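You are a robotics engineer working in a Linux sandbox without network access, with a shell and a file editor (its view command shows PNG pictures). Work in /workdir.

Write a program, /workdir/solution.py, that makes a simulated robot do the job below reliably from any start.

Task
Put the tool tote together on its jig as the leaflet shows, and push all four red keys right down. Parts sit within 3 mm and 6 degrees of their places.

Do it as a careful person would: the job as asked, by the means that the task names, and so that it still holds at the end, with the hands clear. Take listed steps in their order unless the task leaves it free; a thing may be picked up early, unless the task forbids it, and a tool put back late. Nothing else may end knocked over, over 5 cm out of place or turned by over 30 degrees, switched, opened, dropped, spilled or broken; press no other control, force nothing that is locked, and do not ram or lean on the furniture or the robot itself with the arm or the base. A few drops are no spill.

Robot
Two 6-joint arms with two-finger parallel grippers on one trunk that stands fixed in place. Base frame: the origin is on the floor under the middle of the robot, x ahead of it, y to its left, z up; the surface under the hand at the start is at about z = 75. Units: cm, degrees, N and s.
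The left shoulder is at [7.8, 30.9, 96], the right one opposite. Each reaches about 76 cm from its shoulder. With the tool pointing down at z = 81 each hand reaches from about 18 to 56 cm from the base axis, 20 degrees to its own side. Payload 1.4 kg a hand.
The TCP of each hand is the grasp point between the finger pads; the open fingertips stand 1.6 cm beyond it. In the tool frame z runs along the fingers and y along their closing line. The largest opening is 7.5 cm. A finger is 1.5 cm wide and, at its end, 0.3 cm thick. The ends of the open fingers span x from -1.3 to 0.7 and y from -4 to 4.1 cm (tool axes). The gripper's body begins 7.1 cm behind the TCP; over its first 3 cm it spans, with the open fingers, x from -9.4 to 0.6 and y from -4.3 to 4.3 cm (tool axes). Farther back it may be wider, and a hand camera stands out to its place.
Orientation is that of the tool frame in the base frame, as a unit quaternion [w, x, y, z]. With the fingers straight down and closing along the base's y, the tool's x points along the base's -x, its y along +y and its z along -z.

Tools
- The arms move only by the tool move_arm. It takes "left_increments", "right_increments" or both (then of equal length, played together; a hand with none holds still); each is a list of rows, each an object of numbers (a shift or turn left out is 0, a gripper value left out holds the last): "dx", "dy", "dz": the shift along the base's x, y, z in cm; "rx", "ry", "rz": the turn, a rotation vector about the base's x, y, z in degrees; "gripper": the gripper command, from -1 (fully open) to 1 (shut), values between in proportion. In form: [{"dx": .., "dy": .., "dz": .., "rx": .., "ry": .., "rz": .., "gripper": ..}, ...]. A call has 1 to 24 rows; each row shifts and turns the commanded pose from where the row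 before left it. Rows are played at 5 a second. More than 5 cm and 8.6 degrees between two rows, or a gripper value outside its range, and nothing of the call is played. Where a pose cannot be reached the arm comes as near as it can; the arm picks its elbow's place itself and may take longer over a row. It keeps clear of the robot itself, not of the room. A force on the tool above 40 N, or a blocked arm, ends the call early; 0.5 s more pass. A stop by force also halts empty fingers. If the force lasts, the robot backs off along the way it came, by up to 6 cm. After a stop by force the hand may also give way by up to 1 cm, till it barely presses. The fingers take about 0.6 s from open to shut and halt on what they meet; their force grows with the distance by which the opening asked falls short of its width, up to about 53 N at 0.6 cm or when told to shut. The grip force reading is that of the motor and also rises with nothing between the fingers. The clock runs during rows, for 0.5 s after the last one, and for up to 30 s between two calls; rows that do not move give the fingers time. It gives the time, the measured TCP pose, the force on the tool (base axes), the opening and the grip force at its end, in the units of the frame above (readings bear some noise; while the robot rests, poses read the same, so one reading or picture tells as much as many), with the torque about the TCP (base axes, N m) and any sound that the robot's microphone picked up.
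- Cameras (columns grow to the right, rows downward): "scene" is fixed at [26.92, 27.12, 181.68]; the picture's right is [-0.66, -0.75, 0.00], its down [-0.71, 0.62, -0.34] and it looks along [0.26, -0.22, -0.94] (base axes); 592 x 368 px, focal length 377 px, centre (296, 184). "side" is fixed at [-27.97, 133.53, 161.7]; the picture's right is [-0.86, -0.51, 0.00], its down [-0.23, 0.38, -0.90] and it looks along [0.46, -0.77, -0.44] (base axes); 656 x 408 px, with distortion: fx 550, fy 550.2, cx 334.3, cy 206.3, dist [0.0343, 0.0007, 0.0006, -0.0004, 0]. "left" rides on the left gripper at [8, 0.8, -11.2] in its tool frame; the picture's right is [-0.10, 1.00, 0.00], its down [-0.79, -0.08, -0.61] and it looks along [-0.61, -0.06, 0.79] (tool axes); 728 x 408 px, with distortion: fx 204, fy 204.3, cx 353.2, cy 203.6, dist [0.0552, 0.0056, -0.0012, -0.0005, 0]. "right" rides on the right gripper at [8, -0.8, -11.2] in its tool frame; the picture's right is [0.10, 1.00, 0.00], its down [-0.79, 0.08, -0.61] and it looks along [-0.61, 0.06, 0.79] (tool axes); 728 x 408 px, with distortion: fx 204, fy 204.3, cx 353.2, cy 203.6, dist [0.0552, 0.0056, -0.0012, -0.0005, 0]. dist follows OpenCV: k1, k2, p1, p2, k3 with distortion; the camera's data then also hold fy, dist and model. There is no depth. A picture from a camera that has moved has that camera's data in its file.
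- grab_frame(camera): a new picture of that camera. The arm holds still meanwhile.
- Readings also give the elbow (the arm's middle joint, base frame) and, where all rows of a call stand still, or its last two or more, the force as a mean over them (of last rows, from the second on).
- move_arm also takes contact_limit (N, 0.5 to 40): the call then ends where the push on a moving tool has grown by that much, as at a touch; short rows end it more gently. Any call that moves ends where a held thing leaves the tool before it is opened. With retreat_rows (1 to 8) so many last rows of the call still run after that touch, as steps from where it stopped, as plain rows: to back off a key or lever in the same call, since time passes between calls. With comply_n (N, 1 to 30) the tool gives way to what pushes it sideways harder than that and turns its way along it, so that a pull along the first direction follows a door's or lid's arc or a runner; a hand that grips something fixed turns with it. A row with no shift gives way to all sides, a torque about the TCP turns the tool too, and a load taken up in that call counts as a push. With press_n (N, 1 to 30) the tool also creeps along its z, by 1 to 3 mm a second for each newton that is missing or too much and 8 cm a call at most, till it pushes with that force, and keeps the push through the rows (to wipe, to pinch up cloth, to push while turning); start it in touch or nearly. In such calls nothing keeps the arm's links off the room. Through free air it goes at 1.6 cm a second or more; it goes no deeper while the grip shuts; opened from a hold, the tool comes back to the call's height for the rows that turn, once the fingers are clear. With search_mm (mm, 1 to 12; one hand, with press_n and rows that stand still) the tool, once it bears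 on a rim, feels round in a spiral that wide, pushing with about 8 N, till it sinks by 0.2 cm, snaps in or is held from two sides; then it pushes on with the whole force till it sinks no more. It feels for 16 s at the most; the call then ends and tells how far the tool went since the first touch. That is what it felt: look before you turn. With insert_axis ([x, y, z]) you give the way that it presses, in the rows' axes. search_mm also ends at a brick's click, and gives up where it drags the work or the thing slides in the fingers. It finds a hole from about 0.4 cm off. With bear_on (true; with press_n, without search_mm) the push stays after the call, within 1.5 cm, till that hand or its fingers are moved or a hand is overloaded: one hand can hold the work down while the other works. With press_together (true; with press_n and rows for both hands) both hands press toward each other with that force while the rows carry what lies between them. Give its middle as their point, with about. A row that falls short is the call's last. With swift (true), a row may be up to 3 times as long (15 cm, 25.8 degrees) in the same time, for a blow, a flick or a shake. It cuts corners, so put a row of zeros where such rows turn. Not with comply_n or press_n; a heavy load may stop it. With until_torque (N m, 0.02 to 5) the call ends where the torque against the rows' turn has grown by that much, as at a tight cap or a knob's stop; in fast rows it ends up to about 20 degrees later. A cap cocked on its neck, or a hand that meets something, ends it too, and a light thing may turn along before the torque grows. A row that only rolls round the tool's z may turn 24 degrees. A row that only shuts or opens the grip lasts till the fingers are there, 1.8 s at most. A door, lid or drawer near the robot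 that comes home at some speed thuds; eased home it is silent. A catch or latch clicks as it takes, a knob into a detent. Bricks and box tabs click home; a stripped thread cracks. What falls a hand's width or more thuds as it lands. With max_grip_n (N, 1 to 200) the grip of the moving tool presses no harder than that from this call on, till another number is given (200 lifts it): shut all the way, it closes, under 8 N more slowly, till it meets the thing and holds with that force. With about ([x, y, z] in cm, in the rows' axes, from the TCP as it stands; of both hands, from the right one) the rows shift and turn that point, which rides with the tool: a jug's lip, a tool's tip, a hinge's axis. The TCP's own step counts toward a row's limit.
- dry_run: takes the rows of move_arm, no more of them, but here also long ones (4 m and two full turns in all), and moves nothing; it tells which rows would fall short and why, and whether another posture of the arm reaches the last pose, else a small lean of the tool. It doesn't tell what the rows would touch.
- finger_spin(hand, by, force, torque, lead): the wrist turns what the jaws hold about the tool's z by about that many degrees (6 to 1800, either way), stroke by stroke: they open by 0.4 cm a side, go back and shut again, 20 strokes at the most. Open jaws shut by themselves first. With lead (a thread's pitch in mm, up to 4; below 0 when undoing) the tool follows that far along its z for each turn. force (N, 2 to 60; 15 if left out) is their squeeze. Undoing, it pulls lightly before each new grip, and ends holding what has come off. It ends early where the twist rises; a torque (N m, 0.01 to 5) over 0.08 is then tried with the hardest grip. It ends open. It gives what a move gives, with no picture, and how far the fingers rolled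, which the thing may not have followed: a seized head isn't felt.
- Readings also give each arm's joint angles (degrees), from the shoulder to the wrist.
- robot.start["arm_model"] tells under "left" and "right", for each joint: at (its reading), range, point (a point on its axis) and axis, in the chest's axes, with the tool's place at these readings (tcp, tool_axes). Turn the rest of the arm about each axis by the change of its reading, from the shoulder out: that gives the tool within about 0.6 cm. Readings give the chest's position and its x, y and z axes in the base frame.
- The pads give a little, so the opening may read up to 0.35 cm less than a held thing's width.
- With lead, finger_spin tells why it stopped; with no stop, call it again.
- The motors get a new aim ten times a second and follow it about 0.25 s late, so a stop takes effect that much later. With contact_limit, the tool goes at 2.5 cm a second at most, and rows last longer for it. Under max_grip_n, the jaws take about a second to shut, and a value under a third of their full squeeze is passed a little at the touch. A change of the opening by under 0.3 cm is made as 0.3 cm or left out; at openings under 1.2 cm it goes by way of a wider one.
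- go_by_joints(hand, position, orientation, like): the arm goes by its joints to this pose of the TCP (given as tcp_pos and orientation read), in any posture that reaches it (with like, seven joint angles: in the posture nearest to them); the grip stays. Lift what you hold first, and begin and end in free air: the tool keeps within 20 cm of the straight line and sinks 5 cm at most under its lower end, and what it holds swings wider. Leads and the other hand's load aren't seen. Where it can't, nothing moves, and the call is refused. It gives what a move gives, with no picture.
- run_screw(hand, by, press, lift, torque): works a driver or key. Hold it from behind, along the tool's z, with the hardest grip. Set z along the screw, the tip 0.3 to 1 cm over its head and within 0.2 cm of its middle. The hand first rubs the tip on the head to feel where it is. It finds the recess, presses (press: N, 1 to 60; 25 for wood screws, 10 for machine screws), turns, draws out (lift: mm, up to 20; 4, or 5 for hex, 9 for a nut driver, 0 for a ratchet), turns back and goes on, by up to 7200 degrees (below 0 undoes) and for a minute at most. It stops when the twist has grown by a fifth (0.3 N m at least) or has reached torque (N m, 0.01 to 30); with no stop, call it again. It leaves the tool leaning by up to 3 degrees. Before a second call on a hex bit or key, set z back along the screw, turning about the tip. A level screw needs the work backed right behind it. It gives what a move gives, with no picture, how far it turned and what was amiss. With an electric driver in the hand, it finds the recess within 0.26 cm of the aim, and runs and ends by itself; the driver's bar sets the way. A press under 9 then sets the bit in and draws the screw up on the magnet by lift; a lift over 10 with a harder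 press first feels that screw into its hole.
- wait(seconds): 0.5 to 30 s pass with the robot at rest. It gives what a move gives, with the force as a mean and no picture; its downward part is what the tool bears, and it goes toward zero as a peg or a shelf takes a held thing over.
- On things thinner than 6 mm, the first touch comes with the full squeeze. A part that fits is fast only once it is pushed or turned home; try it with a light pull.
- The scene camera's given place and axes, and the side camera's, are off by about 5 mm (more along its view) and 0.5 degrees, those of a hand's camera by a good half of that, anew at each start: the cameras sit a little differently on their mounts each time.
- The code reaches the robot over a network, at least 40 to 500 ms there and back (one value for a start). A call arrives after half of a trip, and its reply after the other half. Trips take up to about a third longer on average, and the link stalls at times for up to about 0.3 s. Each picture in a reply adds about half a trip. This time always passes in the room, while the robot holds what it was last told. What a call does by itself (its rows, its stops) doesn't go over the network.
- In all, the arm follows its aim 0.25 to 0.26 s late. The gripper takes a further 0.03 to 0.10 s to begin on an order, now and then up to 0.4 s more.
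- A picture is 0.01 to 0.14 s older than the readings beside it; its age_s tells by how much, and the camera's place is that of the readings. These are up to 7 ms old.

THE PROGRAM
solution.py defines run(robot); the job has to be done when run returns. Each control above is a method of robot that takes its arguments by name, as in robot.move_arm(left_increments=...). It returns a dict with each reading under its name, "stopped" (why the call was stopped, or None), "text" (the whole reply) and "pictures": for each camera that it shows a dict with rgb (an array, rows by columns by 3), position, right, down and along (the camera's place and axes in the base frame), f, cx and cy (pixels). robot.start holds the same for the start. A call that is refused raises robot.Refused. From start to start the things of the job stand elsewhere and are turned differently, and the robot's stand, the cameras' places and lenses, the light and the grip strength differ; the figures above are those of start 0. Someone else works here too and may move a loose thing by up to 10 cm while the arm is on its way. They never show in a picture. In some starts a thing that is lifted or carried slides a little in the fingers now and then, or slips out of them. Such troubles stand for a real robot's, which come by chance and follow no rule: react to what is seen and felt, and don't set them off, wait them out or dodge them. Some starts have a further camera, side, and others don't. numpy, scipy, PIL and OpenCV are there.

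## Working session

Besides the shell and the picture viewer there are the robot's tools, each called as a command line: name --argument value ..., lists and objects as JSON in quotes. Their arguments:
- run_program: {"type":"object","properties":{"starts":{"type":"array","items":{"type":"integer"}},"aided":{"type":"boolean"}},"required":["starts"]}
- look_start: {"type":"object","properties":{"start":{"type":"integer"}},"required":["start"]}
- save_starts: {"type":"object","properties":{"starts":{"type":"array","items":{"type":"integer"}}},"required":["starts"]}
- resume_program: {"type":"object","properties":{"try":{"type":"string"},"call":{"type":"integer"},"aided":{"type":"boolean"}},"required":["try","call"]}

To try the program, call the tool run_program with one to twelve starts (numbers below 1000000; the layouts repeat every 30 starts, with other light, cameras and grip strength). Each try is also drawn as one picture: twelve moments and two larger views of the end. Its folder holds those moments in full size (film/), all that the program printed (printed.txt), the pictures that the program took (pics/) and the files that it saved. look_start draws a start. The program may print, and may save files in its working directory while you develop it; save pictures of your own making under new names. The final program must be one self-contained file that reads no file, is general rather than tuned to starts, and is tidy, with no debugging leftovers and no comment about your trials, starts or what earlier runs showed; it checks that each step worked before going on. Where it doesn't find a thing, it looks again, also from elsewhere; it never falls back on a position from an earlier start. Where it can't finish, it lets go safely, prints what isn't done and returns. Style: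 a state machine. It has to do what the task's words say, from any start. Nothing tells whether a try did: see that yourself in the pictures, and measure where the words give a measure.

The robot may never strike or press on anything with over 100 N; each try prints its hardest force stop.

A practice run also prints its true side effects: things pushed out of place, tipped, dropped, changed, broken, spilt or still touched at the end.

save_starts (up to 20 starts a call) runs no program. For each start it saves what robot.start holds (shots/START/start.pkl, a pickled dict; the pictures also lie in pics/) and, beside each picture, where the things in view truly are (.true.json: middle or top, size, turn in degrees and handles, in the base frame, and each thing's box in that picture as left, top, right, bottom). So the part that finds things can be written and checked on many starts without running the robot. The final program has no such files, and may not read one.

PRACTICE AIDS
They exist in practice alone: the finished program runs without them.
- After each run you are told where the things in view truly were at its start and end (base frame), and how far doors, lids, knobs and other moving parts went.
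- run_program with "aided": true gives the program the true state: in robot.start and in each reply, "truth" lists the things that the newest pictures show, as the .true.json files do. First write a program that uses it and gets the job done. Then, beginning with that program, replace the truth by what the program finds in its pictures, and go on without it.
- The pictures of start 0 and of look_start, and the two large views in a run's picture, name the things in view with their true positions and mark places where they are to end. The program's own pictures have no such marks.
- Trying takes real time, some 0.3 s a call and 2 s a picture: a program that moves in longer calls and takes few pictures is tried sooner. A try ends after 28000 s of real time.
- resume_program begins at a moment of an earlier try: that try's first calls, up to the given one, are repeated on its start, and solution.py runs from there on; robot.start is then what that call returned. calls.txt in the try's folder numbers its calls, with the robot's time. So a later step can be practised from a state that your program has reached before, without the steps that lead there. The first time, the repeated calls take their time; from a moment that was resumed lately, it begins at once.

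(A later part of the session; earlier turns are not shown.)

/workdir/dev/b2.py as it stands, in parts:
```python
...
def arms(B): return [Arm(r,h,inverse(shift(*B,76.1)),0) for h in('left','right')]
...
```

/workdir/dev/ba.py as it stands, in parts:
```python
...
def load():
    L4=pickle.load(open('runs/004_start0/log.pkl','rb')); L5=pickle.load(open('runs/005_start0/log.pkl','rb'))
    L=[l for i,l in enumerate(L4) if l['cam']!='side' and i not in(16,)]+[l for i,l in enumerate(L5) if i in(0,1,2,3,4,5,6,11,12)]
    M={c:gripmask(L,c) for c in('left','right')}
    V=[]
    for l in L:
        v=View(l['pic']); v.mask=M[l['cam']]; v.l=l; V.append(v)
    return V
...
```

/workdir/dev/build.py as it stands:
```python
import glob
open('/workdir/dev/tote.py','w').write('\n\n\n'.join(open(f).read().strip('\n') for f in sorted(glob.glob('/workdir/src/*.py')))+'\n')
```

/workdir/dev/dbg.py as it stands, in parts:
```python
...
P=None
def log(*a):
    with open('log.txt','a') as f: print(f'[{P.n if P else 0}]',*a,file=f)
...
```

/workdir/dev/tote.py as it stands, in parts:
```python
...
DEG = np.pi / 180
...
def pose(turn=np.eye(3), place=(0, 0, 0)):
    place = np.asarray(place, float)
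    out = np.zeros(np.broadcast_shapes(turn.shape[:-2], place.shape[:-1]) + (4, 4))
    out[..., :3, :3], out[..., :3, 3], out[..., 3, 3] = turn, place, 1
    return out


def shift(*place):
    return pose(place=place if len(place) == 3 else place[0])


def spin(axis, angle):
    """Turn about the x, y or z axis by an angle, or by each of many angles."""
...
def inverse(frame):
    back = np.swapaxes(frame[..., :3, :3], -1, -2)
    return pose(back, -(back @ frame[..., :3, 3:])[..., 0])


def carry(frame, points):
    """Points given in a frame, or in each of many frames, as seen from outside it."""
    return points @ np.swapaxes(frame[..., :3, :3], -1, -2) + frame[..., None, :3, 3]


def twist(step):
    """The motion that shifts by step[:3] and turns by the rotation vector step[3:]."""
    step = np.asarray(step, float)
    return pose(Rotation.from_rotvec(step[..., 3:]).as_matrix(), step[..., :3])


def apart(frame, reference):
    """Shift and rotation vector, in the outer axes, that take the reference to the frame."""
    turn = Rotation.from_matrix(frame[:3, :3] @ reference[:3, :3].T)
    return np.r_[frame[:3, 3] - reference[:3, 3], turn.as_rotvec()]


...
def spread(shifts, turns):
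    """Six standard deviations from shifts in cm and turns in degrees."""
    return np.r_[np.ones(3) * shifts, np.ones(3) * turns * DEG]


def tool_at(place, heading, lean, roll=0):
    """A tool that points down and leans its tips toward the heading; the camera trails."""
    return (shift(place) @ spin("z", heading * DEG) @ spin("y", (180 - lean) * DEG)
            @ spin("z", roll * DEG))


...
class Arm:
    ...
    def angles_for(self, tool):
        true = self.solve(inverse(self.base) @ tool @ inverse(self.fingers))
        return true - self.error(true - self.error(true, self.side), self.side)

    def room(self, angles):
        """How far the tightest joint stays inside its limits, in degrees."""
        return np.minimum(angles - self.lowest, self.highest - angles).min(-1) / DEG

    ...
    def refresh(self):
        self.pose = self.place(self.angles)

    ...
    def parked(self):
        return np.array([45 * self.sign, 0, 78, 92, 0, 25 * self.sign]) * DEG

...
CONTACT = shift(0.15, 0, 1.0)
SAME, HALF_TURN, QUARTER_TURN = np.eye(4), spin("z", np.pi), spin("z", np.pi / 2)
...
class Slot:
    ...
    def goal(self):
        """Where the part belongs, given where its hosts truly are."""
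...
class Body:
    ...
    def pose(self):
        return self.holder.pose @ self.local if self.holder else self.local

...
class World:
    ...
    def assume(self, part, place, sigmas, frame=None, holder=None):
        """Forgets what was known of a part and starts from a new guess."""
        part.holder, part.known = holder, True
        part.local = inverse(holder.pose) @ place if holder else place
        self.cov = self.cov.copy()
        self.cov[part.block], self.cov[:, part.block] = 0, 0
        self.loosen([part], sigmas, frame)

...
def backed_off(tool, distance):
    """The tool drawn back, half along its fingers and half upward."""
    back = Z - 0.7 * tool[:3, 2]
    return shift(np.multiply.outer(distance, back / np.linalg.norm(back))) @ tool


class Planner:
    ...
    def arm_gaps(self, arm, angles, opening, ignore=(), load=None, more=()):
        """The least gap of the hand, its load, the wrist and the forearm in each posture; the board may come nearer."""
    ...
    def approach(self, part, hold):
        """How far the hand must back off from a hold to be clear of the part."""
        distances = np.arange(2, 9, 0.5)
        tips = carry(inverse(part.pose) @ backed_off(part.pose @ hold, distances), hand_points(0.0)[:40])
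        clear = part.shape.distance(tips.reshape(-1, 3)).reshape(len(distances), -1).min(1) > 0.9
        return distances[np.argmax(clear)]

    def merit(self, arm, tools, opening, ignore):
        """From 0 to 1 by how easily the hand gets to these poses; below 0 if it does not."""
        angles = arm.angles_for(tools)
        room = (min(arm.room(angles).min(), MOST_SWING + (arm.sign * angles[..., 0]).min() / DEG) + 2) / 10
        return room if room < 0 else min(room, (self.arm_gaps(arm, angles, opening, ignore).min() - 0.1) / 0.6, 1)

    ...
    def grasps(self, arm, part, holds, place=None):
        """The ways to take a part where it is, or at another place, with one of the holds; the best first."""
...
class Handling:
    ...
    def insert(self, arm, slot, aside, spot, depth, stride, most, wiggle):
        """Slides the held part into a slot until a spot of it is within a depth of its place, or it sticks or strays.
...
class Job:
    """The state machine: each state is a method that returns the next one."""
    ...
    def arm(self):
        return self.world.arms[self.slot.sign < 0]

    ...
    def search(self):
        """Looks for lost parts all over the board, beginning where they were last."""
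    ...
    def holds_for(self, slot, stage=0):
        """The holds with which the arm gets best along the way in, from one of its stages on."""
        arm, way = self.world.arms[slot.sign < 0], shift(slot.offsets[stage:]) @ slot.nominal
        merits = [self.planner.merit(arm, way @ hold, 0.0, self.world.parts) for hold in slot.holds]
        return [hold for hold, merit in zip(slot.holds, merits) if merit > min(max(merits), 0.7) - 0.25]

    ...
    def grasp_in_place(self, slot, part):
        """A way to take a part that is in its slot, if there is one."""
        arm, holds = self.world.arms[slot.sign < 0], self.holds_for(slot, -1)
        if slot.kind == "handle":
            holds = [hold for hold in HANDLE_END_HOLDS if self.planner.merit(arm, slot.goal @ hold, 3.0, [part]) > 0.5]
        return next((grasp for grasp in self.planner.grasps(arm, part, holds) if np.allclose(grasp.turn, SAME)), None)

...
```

```bash
cd /workdir && cat dev/ck.py; cat > /tmp/h.py <<'E'
import os; os.environ['OMP_NUM_THREADS']='1'
import sys,re; sys.path.insert(0,'dev')
from ck import *
for d in sorted(glob.glob('runs/073*')+glob.glob('runs/065*')+glob.glob('runs/064*')):
    if not os.path.exists(d+'/log.txt'): continue
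    m=re.search(r'\[(\d+)\] == regrip handle',open(d+'/log.txt').read())
    if not m: continue
    job,name,n,B=pickle.load(open(f'{d}/C/{int(m[1]):04d}.pkl','rb')); w=job.world; w.arms[0].other,w.arms[1].other=w.arms[::-1]
    part=[p for p in w.parts if p.name=='handle'][0]; arm=job.arm; P=job.planner; slot=job.slot
    print(d[5:],B[:2],apart(part.pose,slot.goal)/spread(1,1))
    print('   goal room',np.array([arm.room(arm.angles_for(slot.goal@h)) for h in HANDLE_END_HOLDS]),'gap',np.array([P.arm_gaps(arm,arm.angles_for(slot.goal@h),3.0,[part]) for h in HANDLE_END_HOLDS]),
      'now room',np.array([arm.room(arm.angles_for(backed_off(part.pose@h,np.linspace(0,P.approach(part,h),4)))).min() for h in HANDLE_END_HOLDS]))
E
python /tmp/h.py
```

```text
import sys,glob; sys.path.insert(0,'/workdir/dev')
from dbg import *
def ck(run,n=None):
    f=sorted(glob.glob(f'/workdir/runs/{run}*/C/*.pkl')); f=f[-1] if n is None else [x for x in f if int(x[-8:-4])==n][0]
    job,name,n,B=pickle.load(open(f,'rb')); job.world.arms[0].other,job.world.arms[1].other=job.world.arms[::-1]; job.planner.backdrop=Planner(job.world).backdrop; return job
def why(pl,arm,goal,opening=None):
    load=carry(arm.held.local,arm.held.shape.outline) if arm.held else None; widest=max(arm.opening,opening or 0)
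    for level in (-9,3,6,9,12,15,18,21,25):
        legs=pl.way(arm,goal,level,widest,load)
        print(level,'up',pl.arm_gaps(arm,legs[0],arm.opening,load=load).round(1)[:12],'across %.1f'%pl.arm_gaps(arm,legs[1],widest,load=load).min(),'down',pl.arm_gaps(arm,legs[2],opening or arm.opening,load=load).round(1)[-12:])
064_start60 [51.5 -7. ] [-0.02 10.57 -0.02  0.14  0.68 -0.08]
   goal room [26.5  20.17 32.41 11.77 -2.85] gap [1.43 1.1  1.45 0.74 0.45] now room [12.78 12.04 14.05  9.06  5.76]
064_start62 [51.5 -2. ] [-0.03 10.38 -0.04  0.79  0.21 -0.35]
   goal room [28.71 24.51 32.6  19.17 13.83] gap [1.51 1.21 1.53 0.86 0.57] now room [12.16 13.19 11.53 12.2  10.73]
064_start78 [51.5 -2. ] [-0.04 10.51 -0.06  0.47  1.94 -0.52]
   goal room [28.23 23.98 32.17 18.59 13.2 ] gap [1.51 1.18 1.51 0.82 0.53] now room [8.31 9.38 7.67 8.4  6.92]
065_start82 [51.5  3. ] [-0.09 10.68 -0.04  0.67  0.18 -0.15]
   goal room [23.81 21.43 25.71 18.15 14.76] gap [1.49 1.16 1.49 0.8  0.52] now room [5.08 7.97 2.48 8.93 9.11]
065_start83 [46.5 -2. ] [ 0.11 10.23 -0.07  1.27  0.29  0.08]
   goal room [34.35 30.77 37.7  26.34 22.11] gap [1.51 1.18 1.52 0.82 0.53] now room [16.96 18.26 16.01 17.66 16.58]
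065_start84 [51.5 -7. ] [-0.   10.41 -0.04  0.11  0.27 -0.65]
   goal room [ 23.62  17.05  29.71   8.02 -15.86] gap [1.44 1.11 1.46 0.75 0.51] now room [ 9.66  8.96 10.86  5.92  2.47]
065_start85 [51.5 -2. ] [ 0.04 10.31 -0.06  0.22  0.36  0.48]
   goal room [15.49 10.86 19.56  4.42 -3.62] gap [1.5  1.17 1.51 0.82 0.53] now room [ 0.42  1.29  0.02 -0.14 -2.16]
065_start86 [51.5 -2. ] [ 0.03 10.54 -0.06  0.08  0.81 -1.29]
   goal room [27.94 23.79 31.76 18.49 13.14] gap [1.42 1.09 1.44 0.73 0.44] now room [ 8.82 10.31  7.71  9.75  8.61]
065_start87 [51.5  3. ] [ 0.06 10.64 -0.01 -0.02  0.27  0.46]
   goal room [22.8  20.73 24.34 17.78 14.65] gap [1.45 1.12 1.45 0.76 0.47] now room [4.52 7.63 1.67 8.78 9.12]
065_start88 [46.5 -2. ] [-0.01 10.5  -0.03  0.2   0.17  0.19]
   goal room [31.23 27.53 34.7  22.93 18.53] gap [1.51 1.23 1.56 0.87 0.58] now room [14.63 15.99 13.61 15.43 14.35]
065_start89 [46.5 -2. ] [ 0.08 10.74 -0.08 -0.32  0.86 -0.54]
   goal room [31.25 27.56 34.69 22.97 18.57] gap [1.42 1.09 1.44 0.73 0.44] now room [12.59 14.27 11.21 14.03 13.22]
073_start93 [51.5  3. ] [ 0.   10.81 -0.03  1.34 -0.34 -2.13]
   goal room [15.32 12.99 17.09  9.63  6.03] gap [1.5  1.17 1.48 0.81 0.52] now room [ -7.58  -3.43 -11.5   -1.53  -0.62]
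073_start96 [ 51.5 -12. ] [ 0.02 10.71 -0.03  0.01  0.9  -0.08]
   goal room [ 26.21  15.21  34.83  -9.65 -15.64] gap [1.47 1.14 1.47 0.78 0.77] now room [18.51 15.79 21.88 10.53  4.89]
073_start98 [51.5 -7. ] [-0.06 10.48 -0.08  0.17  1.33  0.19]
   goal room [26.71 20.22 32.81 11.62 -3.51] gap [1.4  1.07 1.42 0.72 0.43] now room [12.38 11.33 13.99  7.98  4.32]
```

View /workdir/runs/070_start93/film.png

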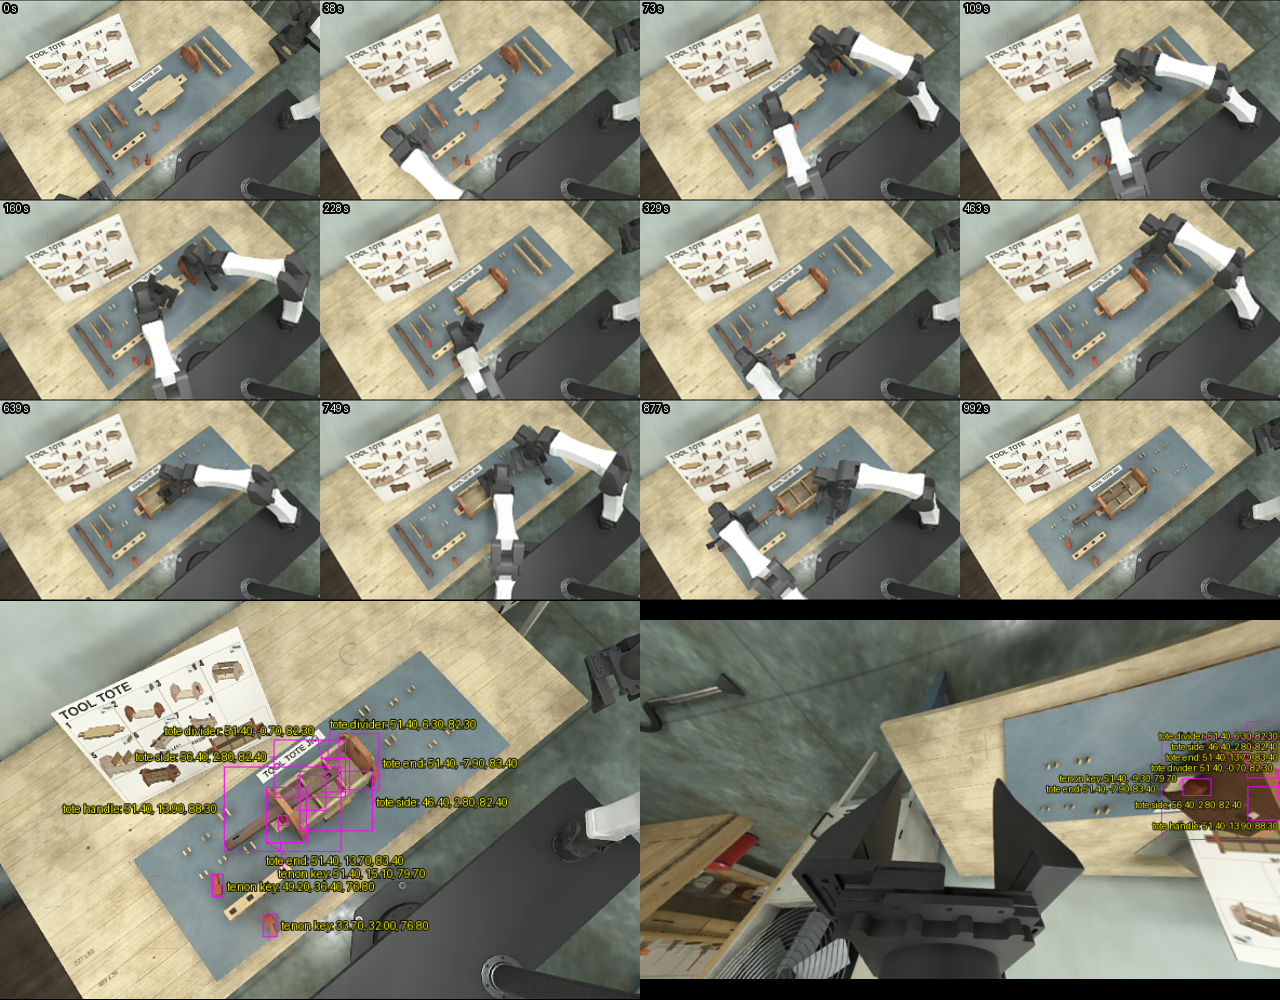

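```bash
cd /workdir; ls dev; cat > /tmp/h2.py <<'E'
import os; os.environ['OMP_NUM_THREADS']='1'
import sys,re; sys.path.insert(0,'dev')
from ck import *
rows=[]
for d in sorted(glob.glob('runs/0[4-7]*')):
    if not os.path.exists(d+'/log.txt'): continue
    m=re.search(r'\[(\d+)\] == regrip handle',open(d+'/log.txt').read())
    if not m or not os.path.exists(f'{d}/C/{int(m[1]):04d}.pkl'): continue
    try: job,name,n,B=pickle.load(open(f'{d}/C/{int(m[1]):04d}.pkl','rb'))
    except Exception as e: continue
    w=job.world; w.arms[0].other,w.arms[1].other=w.arms[::-1]
    part=[p for p in w.parts if p.name=='handle'][0]; arm=w.arms[0]
    J=inverse(arm.base); a=arm.angles_for(part.pose@HANDLE_END_HOLDS[1])
    print(d[5:],B[:2],'jig',J[:3,3],'yaw %.1f'%np.degrees(np.arctan2(J[1,0],J[0,0])),'ang',a/DEG,'room %.1f'%arm.room(a),'off',arm.errors[0]/DEG)
print(arm.lowest/DEG,arm.highest/DEG)
E
python /tmp/h2.py | cut -c1-200 | tail -32
```

```text
__pycache__
a.txt
a1.py
a10.py
a2.py
a3.py
a4.py
a5.py
a6.py
a7.py
a8.py
a9.py
arm.py
b.txt
b1.py
b2.py
b3.py
b4.py
b5.py
ba.pkl
ba.py
ba2.py
bad131.pkl
bad751.pkl
build.py
c1.py
c10.py
c11.py
c12.py
c2.py
c3.py
c4.py
c5.py
c6.py
c7.py
c8.py
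c9.py
ck.py
ctx.sh
d1.py
d2.py
d3.py
d4.py
d5.py
dbg.py
e1.py
e2.py
e3.py
e4.py
e5.py
e6.py
ed.py
edge.py
ex.py
f1.py
f5.py
fin.py
fing.py
fix.py
g1.py
g2.py
g3.py
g4.py
g5.py
g6.py
g7.py
geo.py
gone.py
grip.pkl
grip.py
kin.py
lad.py
lag.py
model.py
off.py
ov.py
probe.pkl
reach.py
reach2.py
reach3.py
reach4.py
rep.py
rep2.py
rn.py
room.py
sheet.py
sl.py
sl2.py
t1.py
t2.py
t27.py
t3.py
t4.py
tones.pkl
tote.py
w.py
w1.py
w2.py
w3.py
zo.py
zoom.py
044_start25 [51.5 -2. ] jig [52.72 -1.99 75.69] yaw -0.0 ang [-1.61 49.77 41.94 91.19 32.97 89.81] room 6.6 off [-0.38 -0.05 -0.21 -3.12 -1.39 -0.35]
047_start16 [46.5 -2. ] jig [48.17 -1.85 75.56] yaw 0.8 ang [-6.57 34.4  65.26 80.86 24.12 87.7 ] room 16.9 off [ 1.79 -0.01  0.05 -3.59  2.57 -1.73]
047_start18 [51.5 -2. ] jig [49.15 -3.38 76.06] yaw -1.3 ang [-5.85 40.32 54.77 79.02 26.69 84.85] room 18.7 off [-1.22 -0.31  1.11  2.56  0.75 -0.64]
047_start22 [51.5  3. ] jig [50.41  2.8  76.12] yaw -0.1 ang [ 1.76 43.3  50.04 86.24 26.62 92.5 ] room 11.5 off [ 0.11 -0.24  0.02  2.3   0.71 -0.24]
055_start40 [51.5 -2. ] jig [49.16 -1.85 76.29] yaw 0.4 ang [-5.46 37.78 58.09 76.01 26.53 82.25] room 21.8 off [0.53 0.07 0.4  5.23 0.9  0.42]
055_start41 [46.5 -2. ] jig [44.8  -1.73 75.43] yaw 0.3 ang [-4.49 29.21 73.   72.81 29.26 86.08] room 25.0 off [-0.06  0.57  0.8   2.5  -1.13 -0.24]
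055_start42 [51.5  3. ] jig [51.14  3.42 75.67] yaw 0.2 ang [ 1.81 44.69 47.48 88.77 26.67 87.3 ] room 9.0 off [0.46 0.04 0.28 0.44 0.86 2.  ]
055_start43 [51.5 -2. ] jig [50.57 -2.33 75.23] yaw -0.2 ang [-5.34 43.35 49.44 84.23 25.74 86.41] room 13.5 off [ 0.01  0.42  0.2   0.7   0.92 -0.34]
055_start44 [51.5 -7. ] jig [50.42 -7.14 75.46] yaw 0.4 ang [-12.15  42.92  50.04  79.29  25.56  81.12] room 18.5 off [ 0.57  0.57  0.18  1.87  0.85 -1.41]
055_start45 [ 51.5 -12. ] jig [ 50.47 -11.91  75.39] yaw 0.1 ang [-16.3   43.58  50.09  75.26  28.07  72.17] room 22.5 off [-0.43  0.26  0.37  1.65 -1.48 -0.78]
058_start46 [46.5 -2. ] jig [47.61 -2.62 75.74] yaw -0.2 ang [-6.83 35.28 64.23 81.8  24.86 87.9 ] room 15.9 off [ 0.78 -0.17  0.09 -3.58  2.63 -1.63]
058_start47 [51.5 -2. ] jig [50.63 -1.86 75.71] yaw 0.6 ang [-4.93 41.84 52.8  80.92 27.26 87.58] room 16.9 off [ 0.51  0.17  0.15  2.01  0.2  -1.1 ]
058_start48 [51.5 -2. ] jig [50.07 -2.1  75.88] yaw 0.4 ang [-6.11 41.65 52.18 81.2  26.09 85.23] room 16.6 off [ 0.43  0.04  0.98  2.52  0.7  -0.42]
058_start49 [51.5 -2. ] jig [51.9  -2.41 76.08] yaw -0.2 ang [-5.43 46.95 43.95 89.06 25.75 86.  ] room 8.7 off [ 0.23 -0.67  0.45 -1.47  1.61 -0.33]
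058_start50 [51.5 -2. ] jig [50.51 -2.33 75.87] yaw 0.1 ang [-5.15 41.36 53.63 80.47 27.48 87.42] room 17.3 off [-0.01 -0.24  0.5   1.53  0.18 -1.25]
058_start51 [51.5 -2. ] jig [50.88 -2.08 75.66] yaw 0.0 ang [-5.27 42.12 51.72 82.88 26.54 83.57] room 14.8 off [0.13 0.11 0.18 0.73 0.46 0.15]
064_start60 [51.5 -7. ] jig [50.59 -6.74 75.54] yaw 0.4 ang [-10.59  43.35  50.12  79.94  28.59  79.92] room 17.8 off [-0.04  0.23  0.31  1.67 -1.14 -0.81]
064_start62 [51.5 -2. ] jig [49.84 -2.12 75.89] yaw 0.2 ang [-5.6  40.14 54.84 78.85 26.79 85.65] room 18.9 off [ 0.24  0.04  0.13  3.5   0.33 -0.09]
064_start78 [51.5 -2. ] jig [49.86 -2.41 75.83] yaw 0.0 ang [-5.45 42.53 51.25 82.6  27.1  85.92] room 15.2 off [ 0.04 -0.16  0.85  2.47  0.72 -0.47]
065_start82 [51.5  3. ] jig [50.53  3.11 76.21] yaw 0.3 ang [ 1.13 41.43 53.15 83.98 26.26 91.87] room 13.9 off [ 0.51 -0.5   0.04  2.43  0.74 -0.15]
065_start83 [46.5 -2. ] jig [45.3  -1.7  76.15] yaw 0.1 ang [-5.   29.63 71.7  73.87 28.88 83.49] room 23.8 off [-0.55 -0.26  0.11  2.4  -2.18  0.06]
065_start84 [51.5 -7. ] jig [51.21 -6.98 75.56] yaw 0.4 ang [-10.93  45.21  46.98  82.92  28.03  82.48] room 14.8 off [ 0.36 -0.34  0.78 -0.38  0.14 -1.55]
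065_start85 [51.5 -2. ] jig [52.9 -1.7 75.6] yaw 0.4 ang [-4.47 47.88 43.   90.24 28.93 85.67] room 7.5 off [-0.03  0.12 -0.25 -3.04 -1.45 -0.38]
065_start86 [51.5 -2. ] jig [49.88 -2.33 75.86] yaw -0.0 ang [-5.18 42.2  51.91 81.61 26.96 88.86] room 16.2 off [ 0.27  0.31 -0.07  3.25  1.02 -0.83]
065_start87 [51.5  3. ] jig [50.4   3.59 75.74] yaw 0.5 ang [ 2.58 41.82 52.59 84.26 29.11 91.42] room 13.5 off [ 0.06  0.17  0.    2.46 -1.45  0.25]
065_start88 [46.5 -2. ] jig [46.4  -1.27 75.4 ] yaw 0.4 ang [-4.   31.18 70.37 76.23 29.65 80.98] room 21.5 off [-0.11  0.07  0.68 -0.64 -2.    1.27]
065_start89 [46.5 -2. ] jig [46.14 -1.9  75.63] yaw 0.0 ang [-4.51 32.71 68.43 77.93 28.04 83.91] room 19.8 off [ 0.12  0.15  0.12 -0.08  0.4   0.84]
073_start93 [51.5  3. ] jig [51.94  3.37 75.05] yaw 0.3 ang [ 1.34 48.78 40.16 94.65 26.57 93.07] room 3.1 off [ 0.37  0.19  0.54 -2.16 -0.    0.58]
073_start96 [ 51.5 -12. ] jig [ 50.29 -11.63  75.61] yaw 0.4 ang [-16.25  44.35  48.47  76.43  28.03  71.35] room 21.4 off [-0.06 -0.21  0.7   2.43 -1.2  -0.21]
073_start98 [51.5 -7. ] jig [50.72 -7.16 75.83] yaw 0.0 ang [-11.07  43.84  49.45  80.67  27.04  77.27] room 17.1 off [ 0.21 -0.07  0.34  0.88  0.69 -0.  ]
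[-169.    -84.01   15.    -70.25  -84.03 -114.01] [144.   113.99 157.27  97.75  83.97 113.99]
```

```bash
cd /workdir && cat > dev/margins.py <<'E'
import os; os.environ['OMP_NUM_THREADS']='1'
import sys,re; sys.path.insert(0,'dev')
from ck import *
import tote as T
class R: start=pickle.load(open('shots/0/start.pkl','rb'))
def samples():
    if os.path.exists('dev/arms.pkl'): return pickle.load(open('dev/arms.pkl','rb'))
    out={}
    for d in sorted(glob.glob('runs/0[4-7]*')):
        fs=sorted(glob.glob(d+'/C/*.pkl'))
        if not fs or int(fs[-1][-8:-4])<500: continue
        try: job,name,n,B=pickle.load(open(fs[-1],'rb'))
        except Exception: continue
        if B is None: continue
        out[d.split('start')[1]]=[(apart(shift(B)@a.base,SAME),apart(a.fingers,SAME),a.errors*np.array([1,1,1,0])[:,None],B) for a in job.world.arms]
    pickle.dump(out,open('dev/arms.pkl','wb')); return out
PLACES=[(51.5,-12),(51.5,-7),(51.5,3),(46.5,-2),(51.5,-2)]
def make(s,k,B):
    job=Job(R)
    for a,(b,f,e,_) in zip(job.world.arms,s):
        D=twist(k*np.r_[0,0,0,b[3:]]); D[:3,3]=k*b[:3]
        a.base=shift(-B[0],-B[1],-76.1)@D; F=twist(k*np.r_[0,0,0,f[3:]]); F[:3,3]=k*f[:3]; a.fingers=F; a.errors=k*e; a.angles=a.parked(); a.refresh()
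    return job
def test(job):
    P,w,out=job.planner,job.world,{}
    for slot in job.slots[1:]:
        job.slot=slot; arm=job.arm
        way=shift(slot.offsets)@slot.nominal
        m=[P.merit(arm,way@h,0.0,w.parts) for h in slot.holds]; out[slot.label+' way']=max(m)
        parts=[p for p in w.parts if p.name==slot.kind and not p.slot]; part=parts[0]
        if slot.kind in ('end','side','divider'):
            plans=[g for p in parts for g in P.grasps(arm,p,job.holds_for(slot))[:1]]
            out[slot.label+' take']=max([g.merit+1 for g in plans],default=0)-1
            if plans:
                g=max(plans,key=lambda g:g.merit); part=g.part
                lift=shift(0,0,2.2)@part.pose@g.turn@g.hold; out[slot.label+' lift']=(arm.room(arm.angles_for(lift))+3)/10
                out[slot.label+' chosen']=(arm.room(arm.angles_for(way@g.hold)).min()+3)/10
        if slot.kind=='handle':
            ok=[]
            for y,yaw,pitch in ((10.9,-2,1.3),(10.9,2,0),(10.5,0,0)):
                w.assume(part,shift(0,y,0)@slot.nominal@spin('z',yaw*DEG)@spin('y',pitch*DEG),spread(0.1,1))
                g=job.grasp_in_place(slot,part); ok.append(g.merit if g else -1)
                if g and g.hold[0,3]<11:
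                    w.assume(part,shift(0,13.2-(g.hold@CONTACT)[0,3],0)@slot.nominal@spin('z',yaw*DEG)@spin('x',-pitch*DEG),spread(0.1,1))
                    g=job.grasp_in_place(slot,part); ok.append(g.merit if g and g.hold[0,3]>11 else -1)
            out['handle regrip']=min(ok)
        w.assume(part,slot.nominal,spread(0.1,1)); part.slot,slot.part=slot,part
        if slot.kind=='key':
            s=slot.sign; top=carry(part.pose,np.array([(0,0,2.6)]))[0]
            tools=[tool_at(top+0.3*s*Y,-90*s,l,180)@shift(0.4,0,-1.5) for l in (8,15,22,30,40)]
            tool=max(tools,key=lambda t:min(arm.room(arm.angles_for(shift(0,0,1.5)@t)),2))
            out[slot.label+' seat']=(arm.room(arm.angles_for(shift(0,0.3*s,2.2)@tool))+3)/10
    return out
if __name__=='__main__':
    S=samples(); print(len(S)); keys=sorted(S,key=int)[int(sys.argv[2])::2]; k=float(sys.argv[1]); res={}
    for n in keys:
        for B in PLACES: res[n,B]=test(make(S[n],k,B))
    pickle.dump(res,open(f'/tmp/marg_{k}_{sys.argv[2]}.pkl','wb'))
E
cat > dev/margins2.py <<'E'
import pickle,glob,sys,numpy as np
for k in sys.argv[1:]:
    res={}
    for f in glob.glob(f'/tmp/marg_{k}_*.pkl'): res.update(pickle.load(open(f,'rb')))
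    print('scale',k,len(res))
    for key in dict.fromkeys(x for r in res.values() for x in r):
        v={c:r[key] for c,r in res.items() if key in r}; a=np.array(list(v.values()))
        if a.min()<0.15: print('  %-32s min %.2f  n<=0: %d  n<0.15: %d'%(key,a.min(),(a<=0).sum(),(a<0.15).sum()),[c for c in sorted(v,key=v.get)[:4]])
E
python dev/build.py; python -c "
import sys; sys.path.insert(0,'dev'); import margins; print(len(margins.samples()))"; time (for k in 1.0 -1.0 1.3; do python dev/margins.py $k 0 & python dev/margins.py $k 1; wait; done); python dev/margins2.py 1.0 -1.0 1.3
```

```text
35
35
35
35
35
35
35
scale 1.0 175
  left key of the bottom way       min -0.23  n<=0: 2  n<0.15: 6 [('42', (51.5, -12)), ('40', (51.5, -12)), ('28', (51.5, -12)), ('88', (51.5, -12))]
  left key of the bottom seat      min -0.10  n<=0: 1  n<0.15: 3 [('42', (51.5, -12)), ('40', (51.5, -12)), ('28', (51.5, -12)), ('88', (51.5, -12))]
  far side way                     min -0.99  n<=0: 1  n<0.15: 1 [('87', (51.5, -12)), ('87', (51.5, 3)), ('47', (51.5, -12)), ('20', (51.5, -12))]
  far side chosen                  min -0.89  n<=0: 1  n<0.15: 1 [('87', (51.5, -12)), ('87', (51.5, 3)), ('20', (51.5, -2)), ('50', (51.5, -2))]
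  right divider take               min -1.00  n<=0: 5  n<0.15: 36 [('16', (51.5, -12)), ('25', (51.5, -12)), ('49', (51.5, -12)), ('46', (51.5, -12))]
  handle regrip                    min -1.00  n<=0: 8  n<0.15: 9 [('16', (51.5, 3)), ('25', (51.5, 3)), ('25', (51.5, -2)), ('46', (51.5, 3))]
  left key of the handle way       min -0.23  n<=0: 2  n<0.15: 6 [('42', (51.5, -12)), ('40', (51.5, -12)), ('28', (51.5, -12)), ('88', (51.5, -12))]
  left key of the handle seat      min -0.09  n<=0: 1  n<0.15: 3 [('42', (51.5, -12)), ('40', (51.5, -12)), ('28', (51.5, -12)), ('88', (51.5, -12))]
  right key of the handle way      min -0.89  n<=0: 10  n<0.15: 18 [('87', (51.5, -12)), ('16', (51.5, -12)), ('20', (51.5, -12)), ('47', (51.5, -12))]
  right key of the handle seat     min -0.57  n<=0: 5  n<0.15: 6 [('87', (51.5, -12)), ('20', (51.5, -12)), ('16', (51.5, -12)), ('47', (51.5, -12))]
scale -1.0 175
  left key of the bottom way       min -0.15  n<=0: 4  n<0.15: 13 [('16', (51.5, -12)), ('46', (51.5, -12)), ('84', (51.5, -12)), ('50', (51.5, -12))]
  left key of the bottom seat      min -0.03  n<=0: 2  n<0.15: 6 [('16', (51.5, -12)), ('46', (51.5, -12)), ('84', (51.5, -12)), ('50', (51.5, -12))]
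  far side way                     min -1.26  n<=0: 8  n<0.15: 8 [('84', (51.5, -12)), ('49', (51.5, -12)), ('49', (51.5, -7)), ('49', (51.5, 3))]
  far side chosen                  min -1.16  n<=0: 8  n<0.15: 8 [('84', (51.5, -12)), ('49', (51.5, -12)), ('49', (51.5, -7)), ('49', (51.5, 3))]
  right divider take               min -1.00  n<=0: 2  n<0.15: 35 [('40', (51.5, -12)), ('41', (51.5, -12)), ('46', (51.5, -12)), ('93', (51.5, -12))]
  handle way                       min -0.17  n<=0: 1  n<0.15: 2 [('40', (51.5, 3)), ('40', (51.5, -2)), ('62', (51.5, 3)), ('40', (51.5, -7))]
  handle regrip                    min -1.00  n<=0: 14  n<0.15: 29 [('18', (51.5, 3)), ('40', (51.5, -7)), ('40', (51.5, 3)), ('40', (51.5, -2))]
  left key of the handle way       min -0.16  n<=0: 4  n<0.15: 13 [('16', (51.5, -12)), ('46', (51.5, -12)), ('84', (51.5, -12)), ('50', (51.5, -12))]
  left key of the handle seat      min -0.04  n<=0: 2  n<0.15: 7 [('16', (51.5, -12)), ('46', (51.5, -12)), ('84', (51.5, -12)), ('50', (51.5, -12))]
  right key of the handle way      min -1.87  n<=0: 25  n<0.15: 31 [('49', (51.5, -12)), ('84', (51.5, -12)), ('83', (51.5, -12)), ('42', (51.5, -12))]
  right key of the handle seat     min -1.41  n<=0: 12  n<0.15: 18 [('49', (51.5, -12)), ('84', (51.5, -12)), ('49', (51.5, -7)), ('83', (51.5, -12))]
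scale 1.3 175
  left key of the bottom way       min -0.39  n<=0: 5  n<0.15: 6 [('42', (51.5, -12)), ('40', (51.5, -12)), ('28', (51.5, -12)), ('88', (51.5, -12))]
  left key of the bottom seat      min -0.26  n<=0: 2  n<0.15: 6 [('42', (51.5, -12)), ('40', (51.5, -12)), ('28', (51.5, -12)), ('88', (51.5, -12))]
  far side way                     min -1.29  n<=0: 2  n<0.15: 3 [('87', (51.5, -12)), ('87', (51.5, 3)), ('87', (51.5, -7)), ('87', (51.5, -2))]
  far side chosen                  min -1.19  n<=0: 2  n<0.15: 2 [('87', (51.5, 3)), ('87', (51.5, -12)), ('87', (51.5, -7)), ('87', (51.5, -2))]
  right divider take               min -1.00  n<=0: 6  n<0.15: 38 [('16', (51.5, -12)), ('25', (51.5, -12)), ('49', (51.5, -12)), ('93', (51.5, -12))]
  handle way                       min 0.06  n<=0: 0  n<0.15: 4 [('25', (51.5, 3)), ('46', (51.5, 3)), ('85', (51.5, 3)), ('16', (51.5, 3))]
  handle regrip                    min -1.00  n<=0: 9  n<0.15: 14 [('16', (51.5, 3)), ('16', (51.5, -2)), ('25', (51.5, 3)), ('25', (51.5, -2))]
  left key of the handle way       min -0.38  n<=0: 4  n<0.15: 6 [('42', (51.5, -12)), ('40', (51.5, -12)), ('28', (51.5, -12)), ('88', (51.5, -12))]
  left key of the handle seat      min -0.25  n<=0: 1  n<0.15: 5 [('42', (51.5, -12)), ('40', (51.5, -12)), ('28', (51.5, -12)), ('88', (51.5, -12))]
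  right key of the handle way      min -1.23  n<=0: 12  n<0.15: 16 [('87', (51.5, -12)), ('16', (51.5, -12)), ('20', (51.5, -12)), ('47', (51.5, -12))]
  right key of the handle seat     min -0.90  n<=0: 7  n<0.15: 7 [('87', (51.5, -12)), ('20', (51.5, -12)), ('16', (51.5, -12)), ('47', (51.5, -12))]
real	6m20.034s
user	12m3.767s
sys	0m7.976s
```

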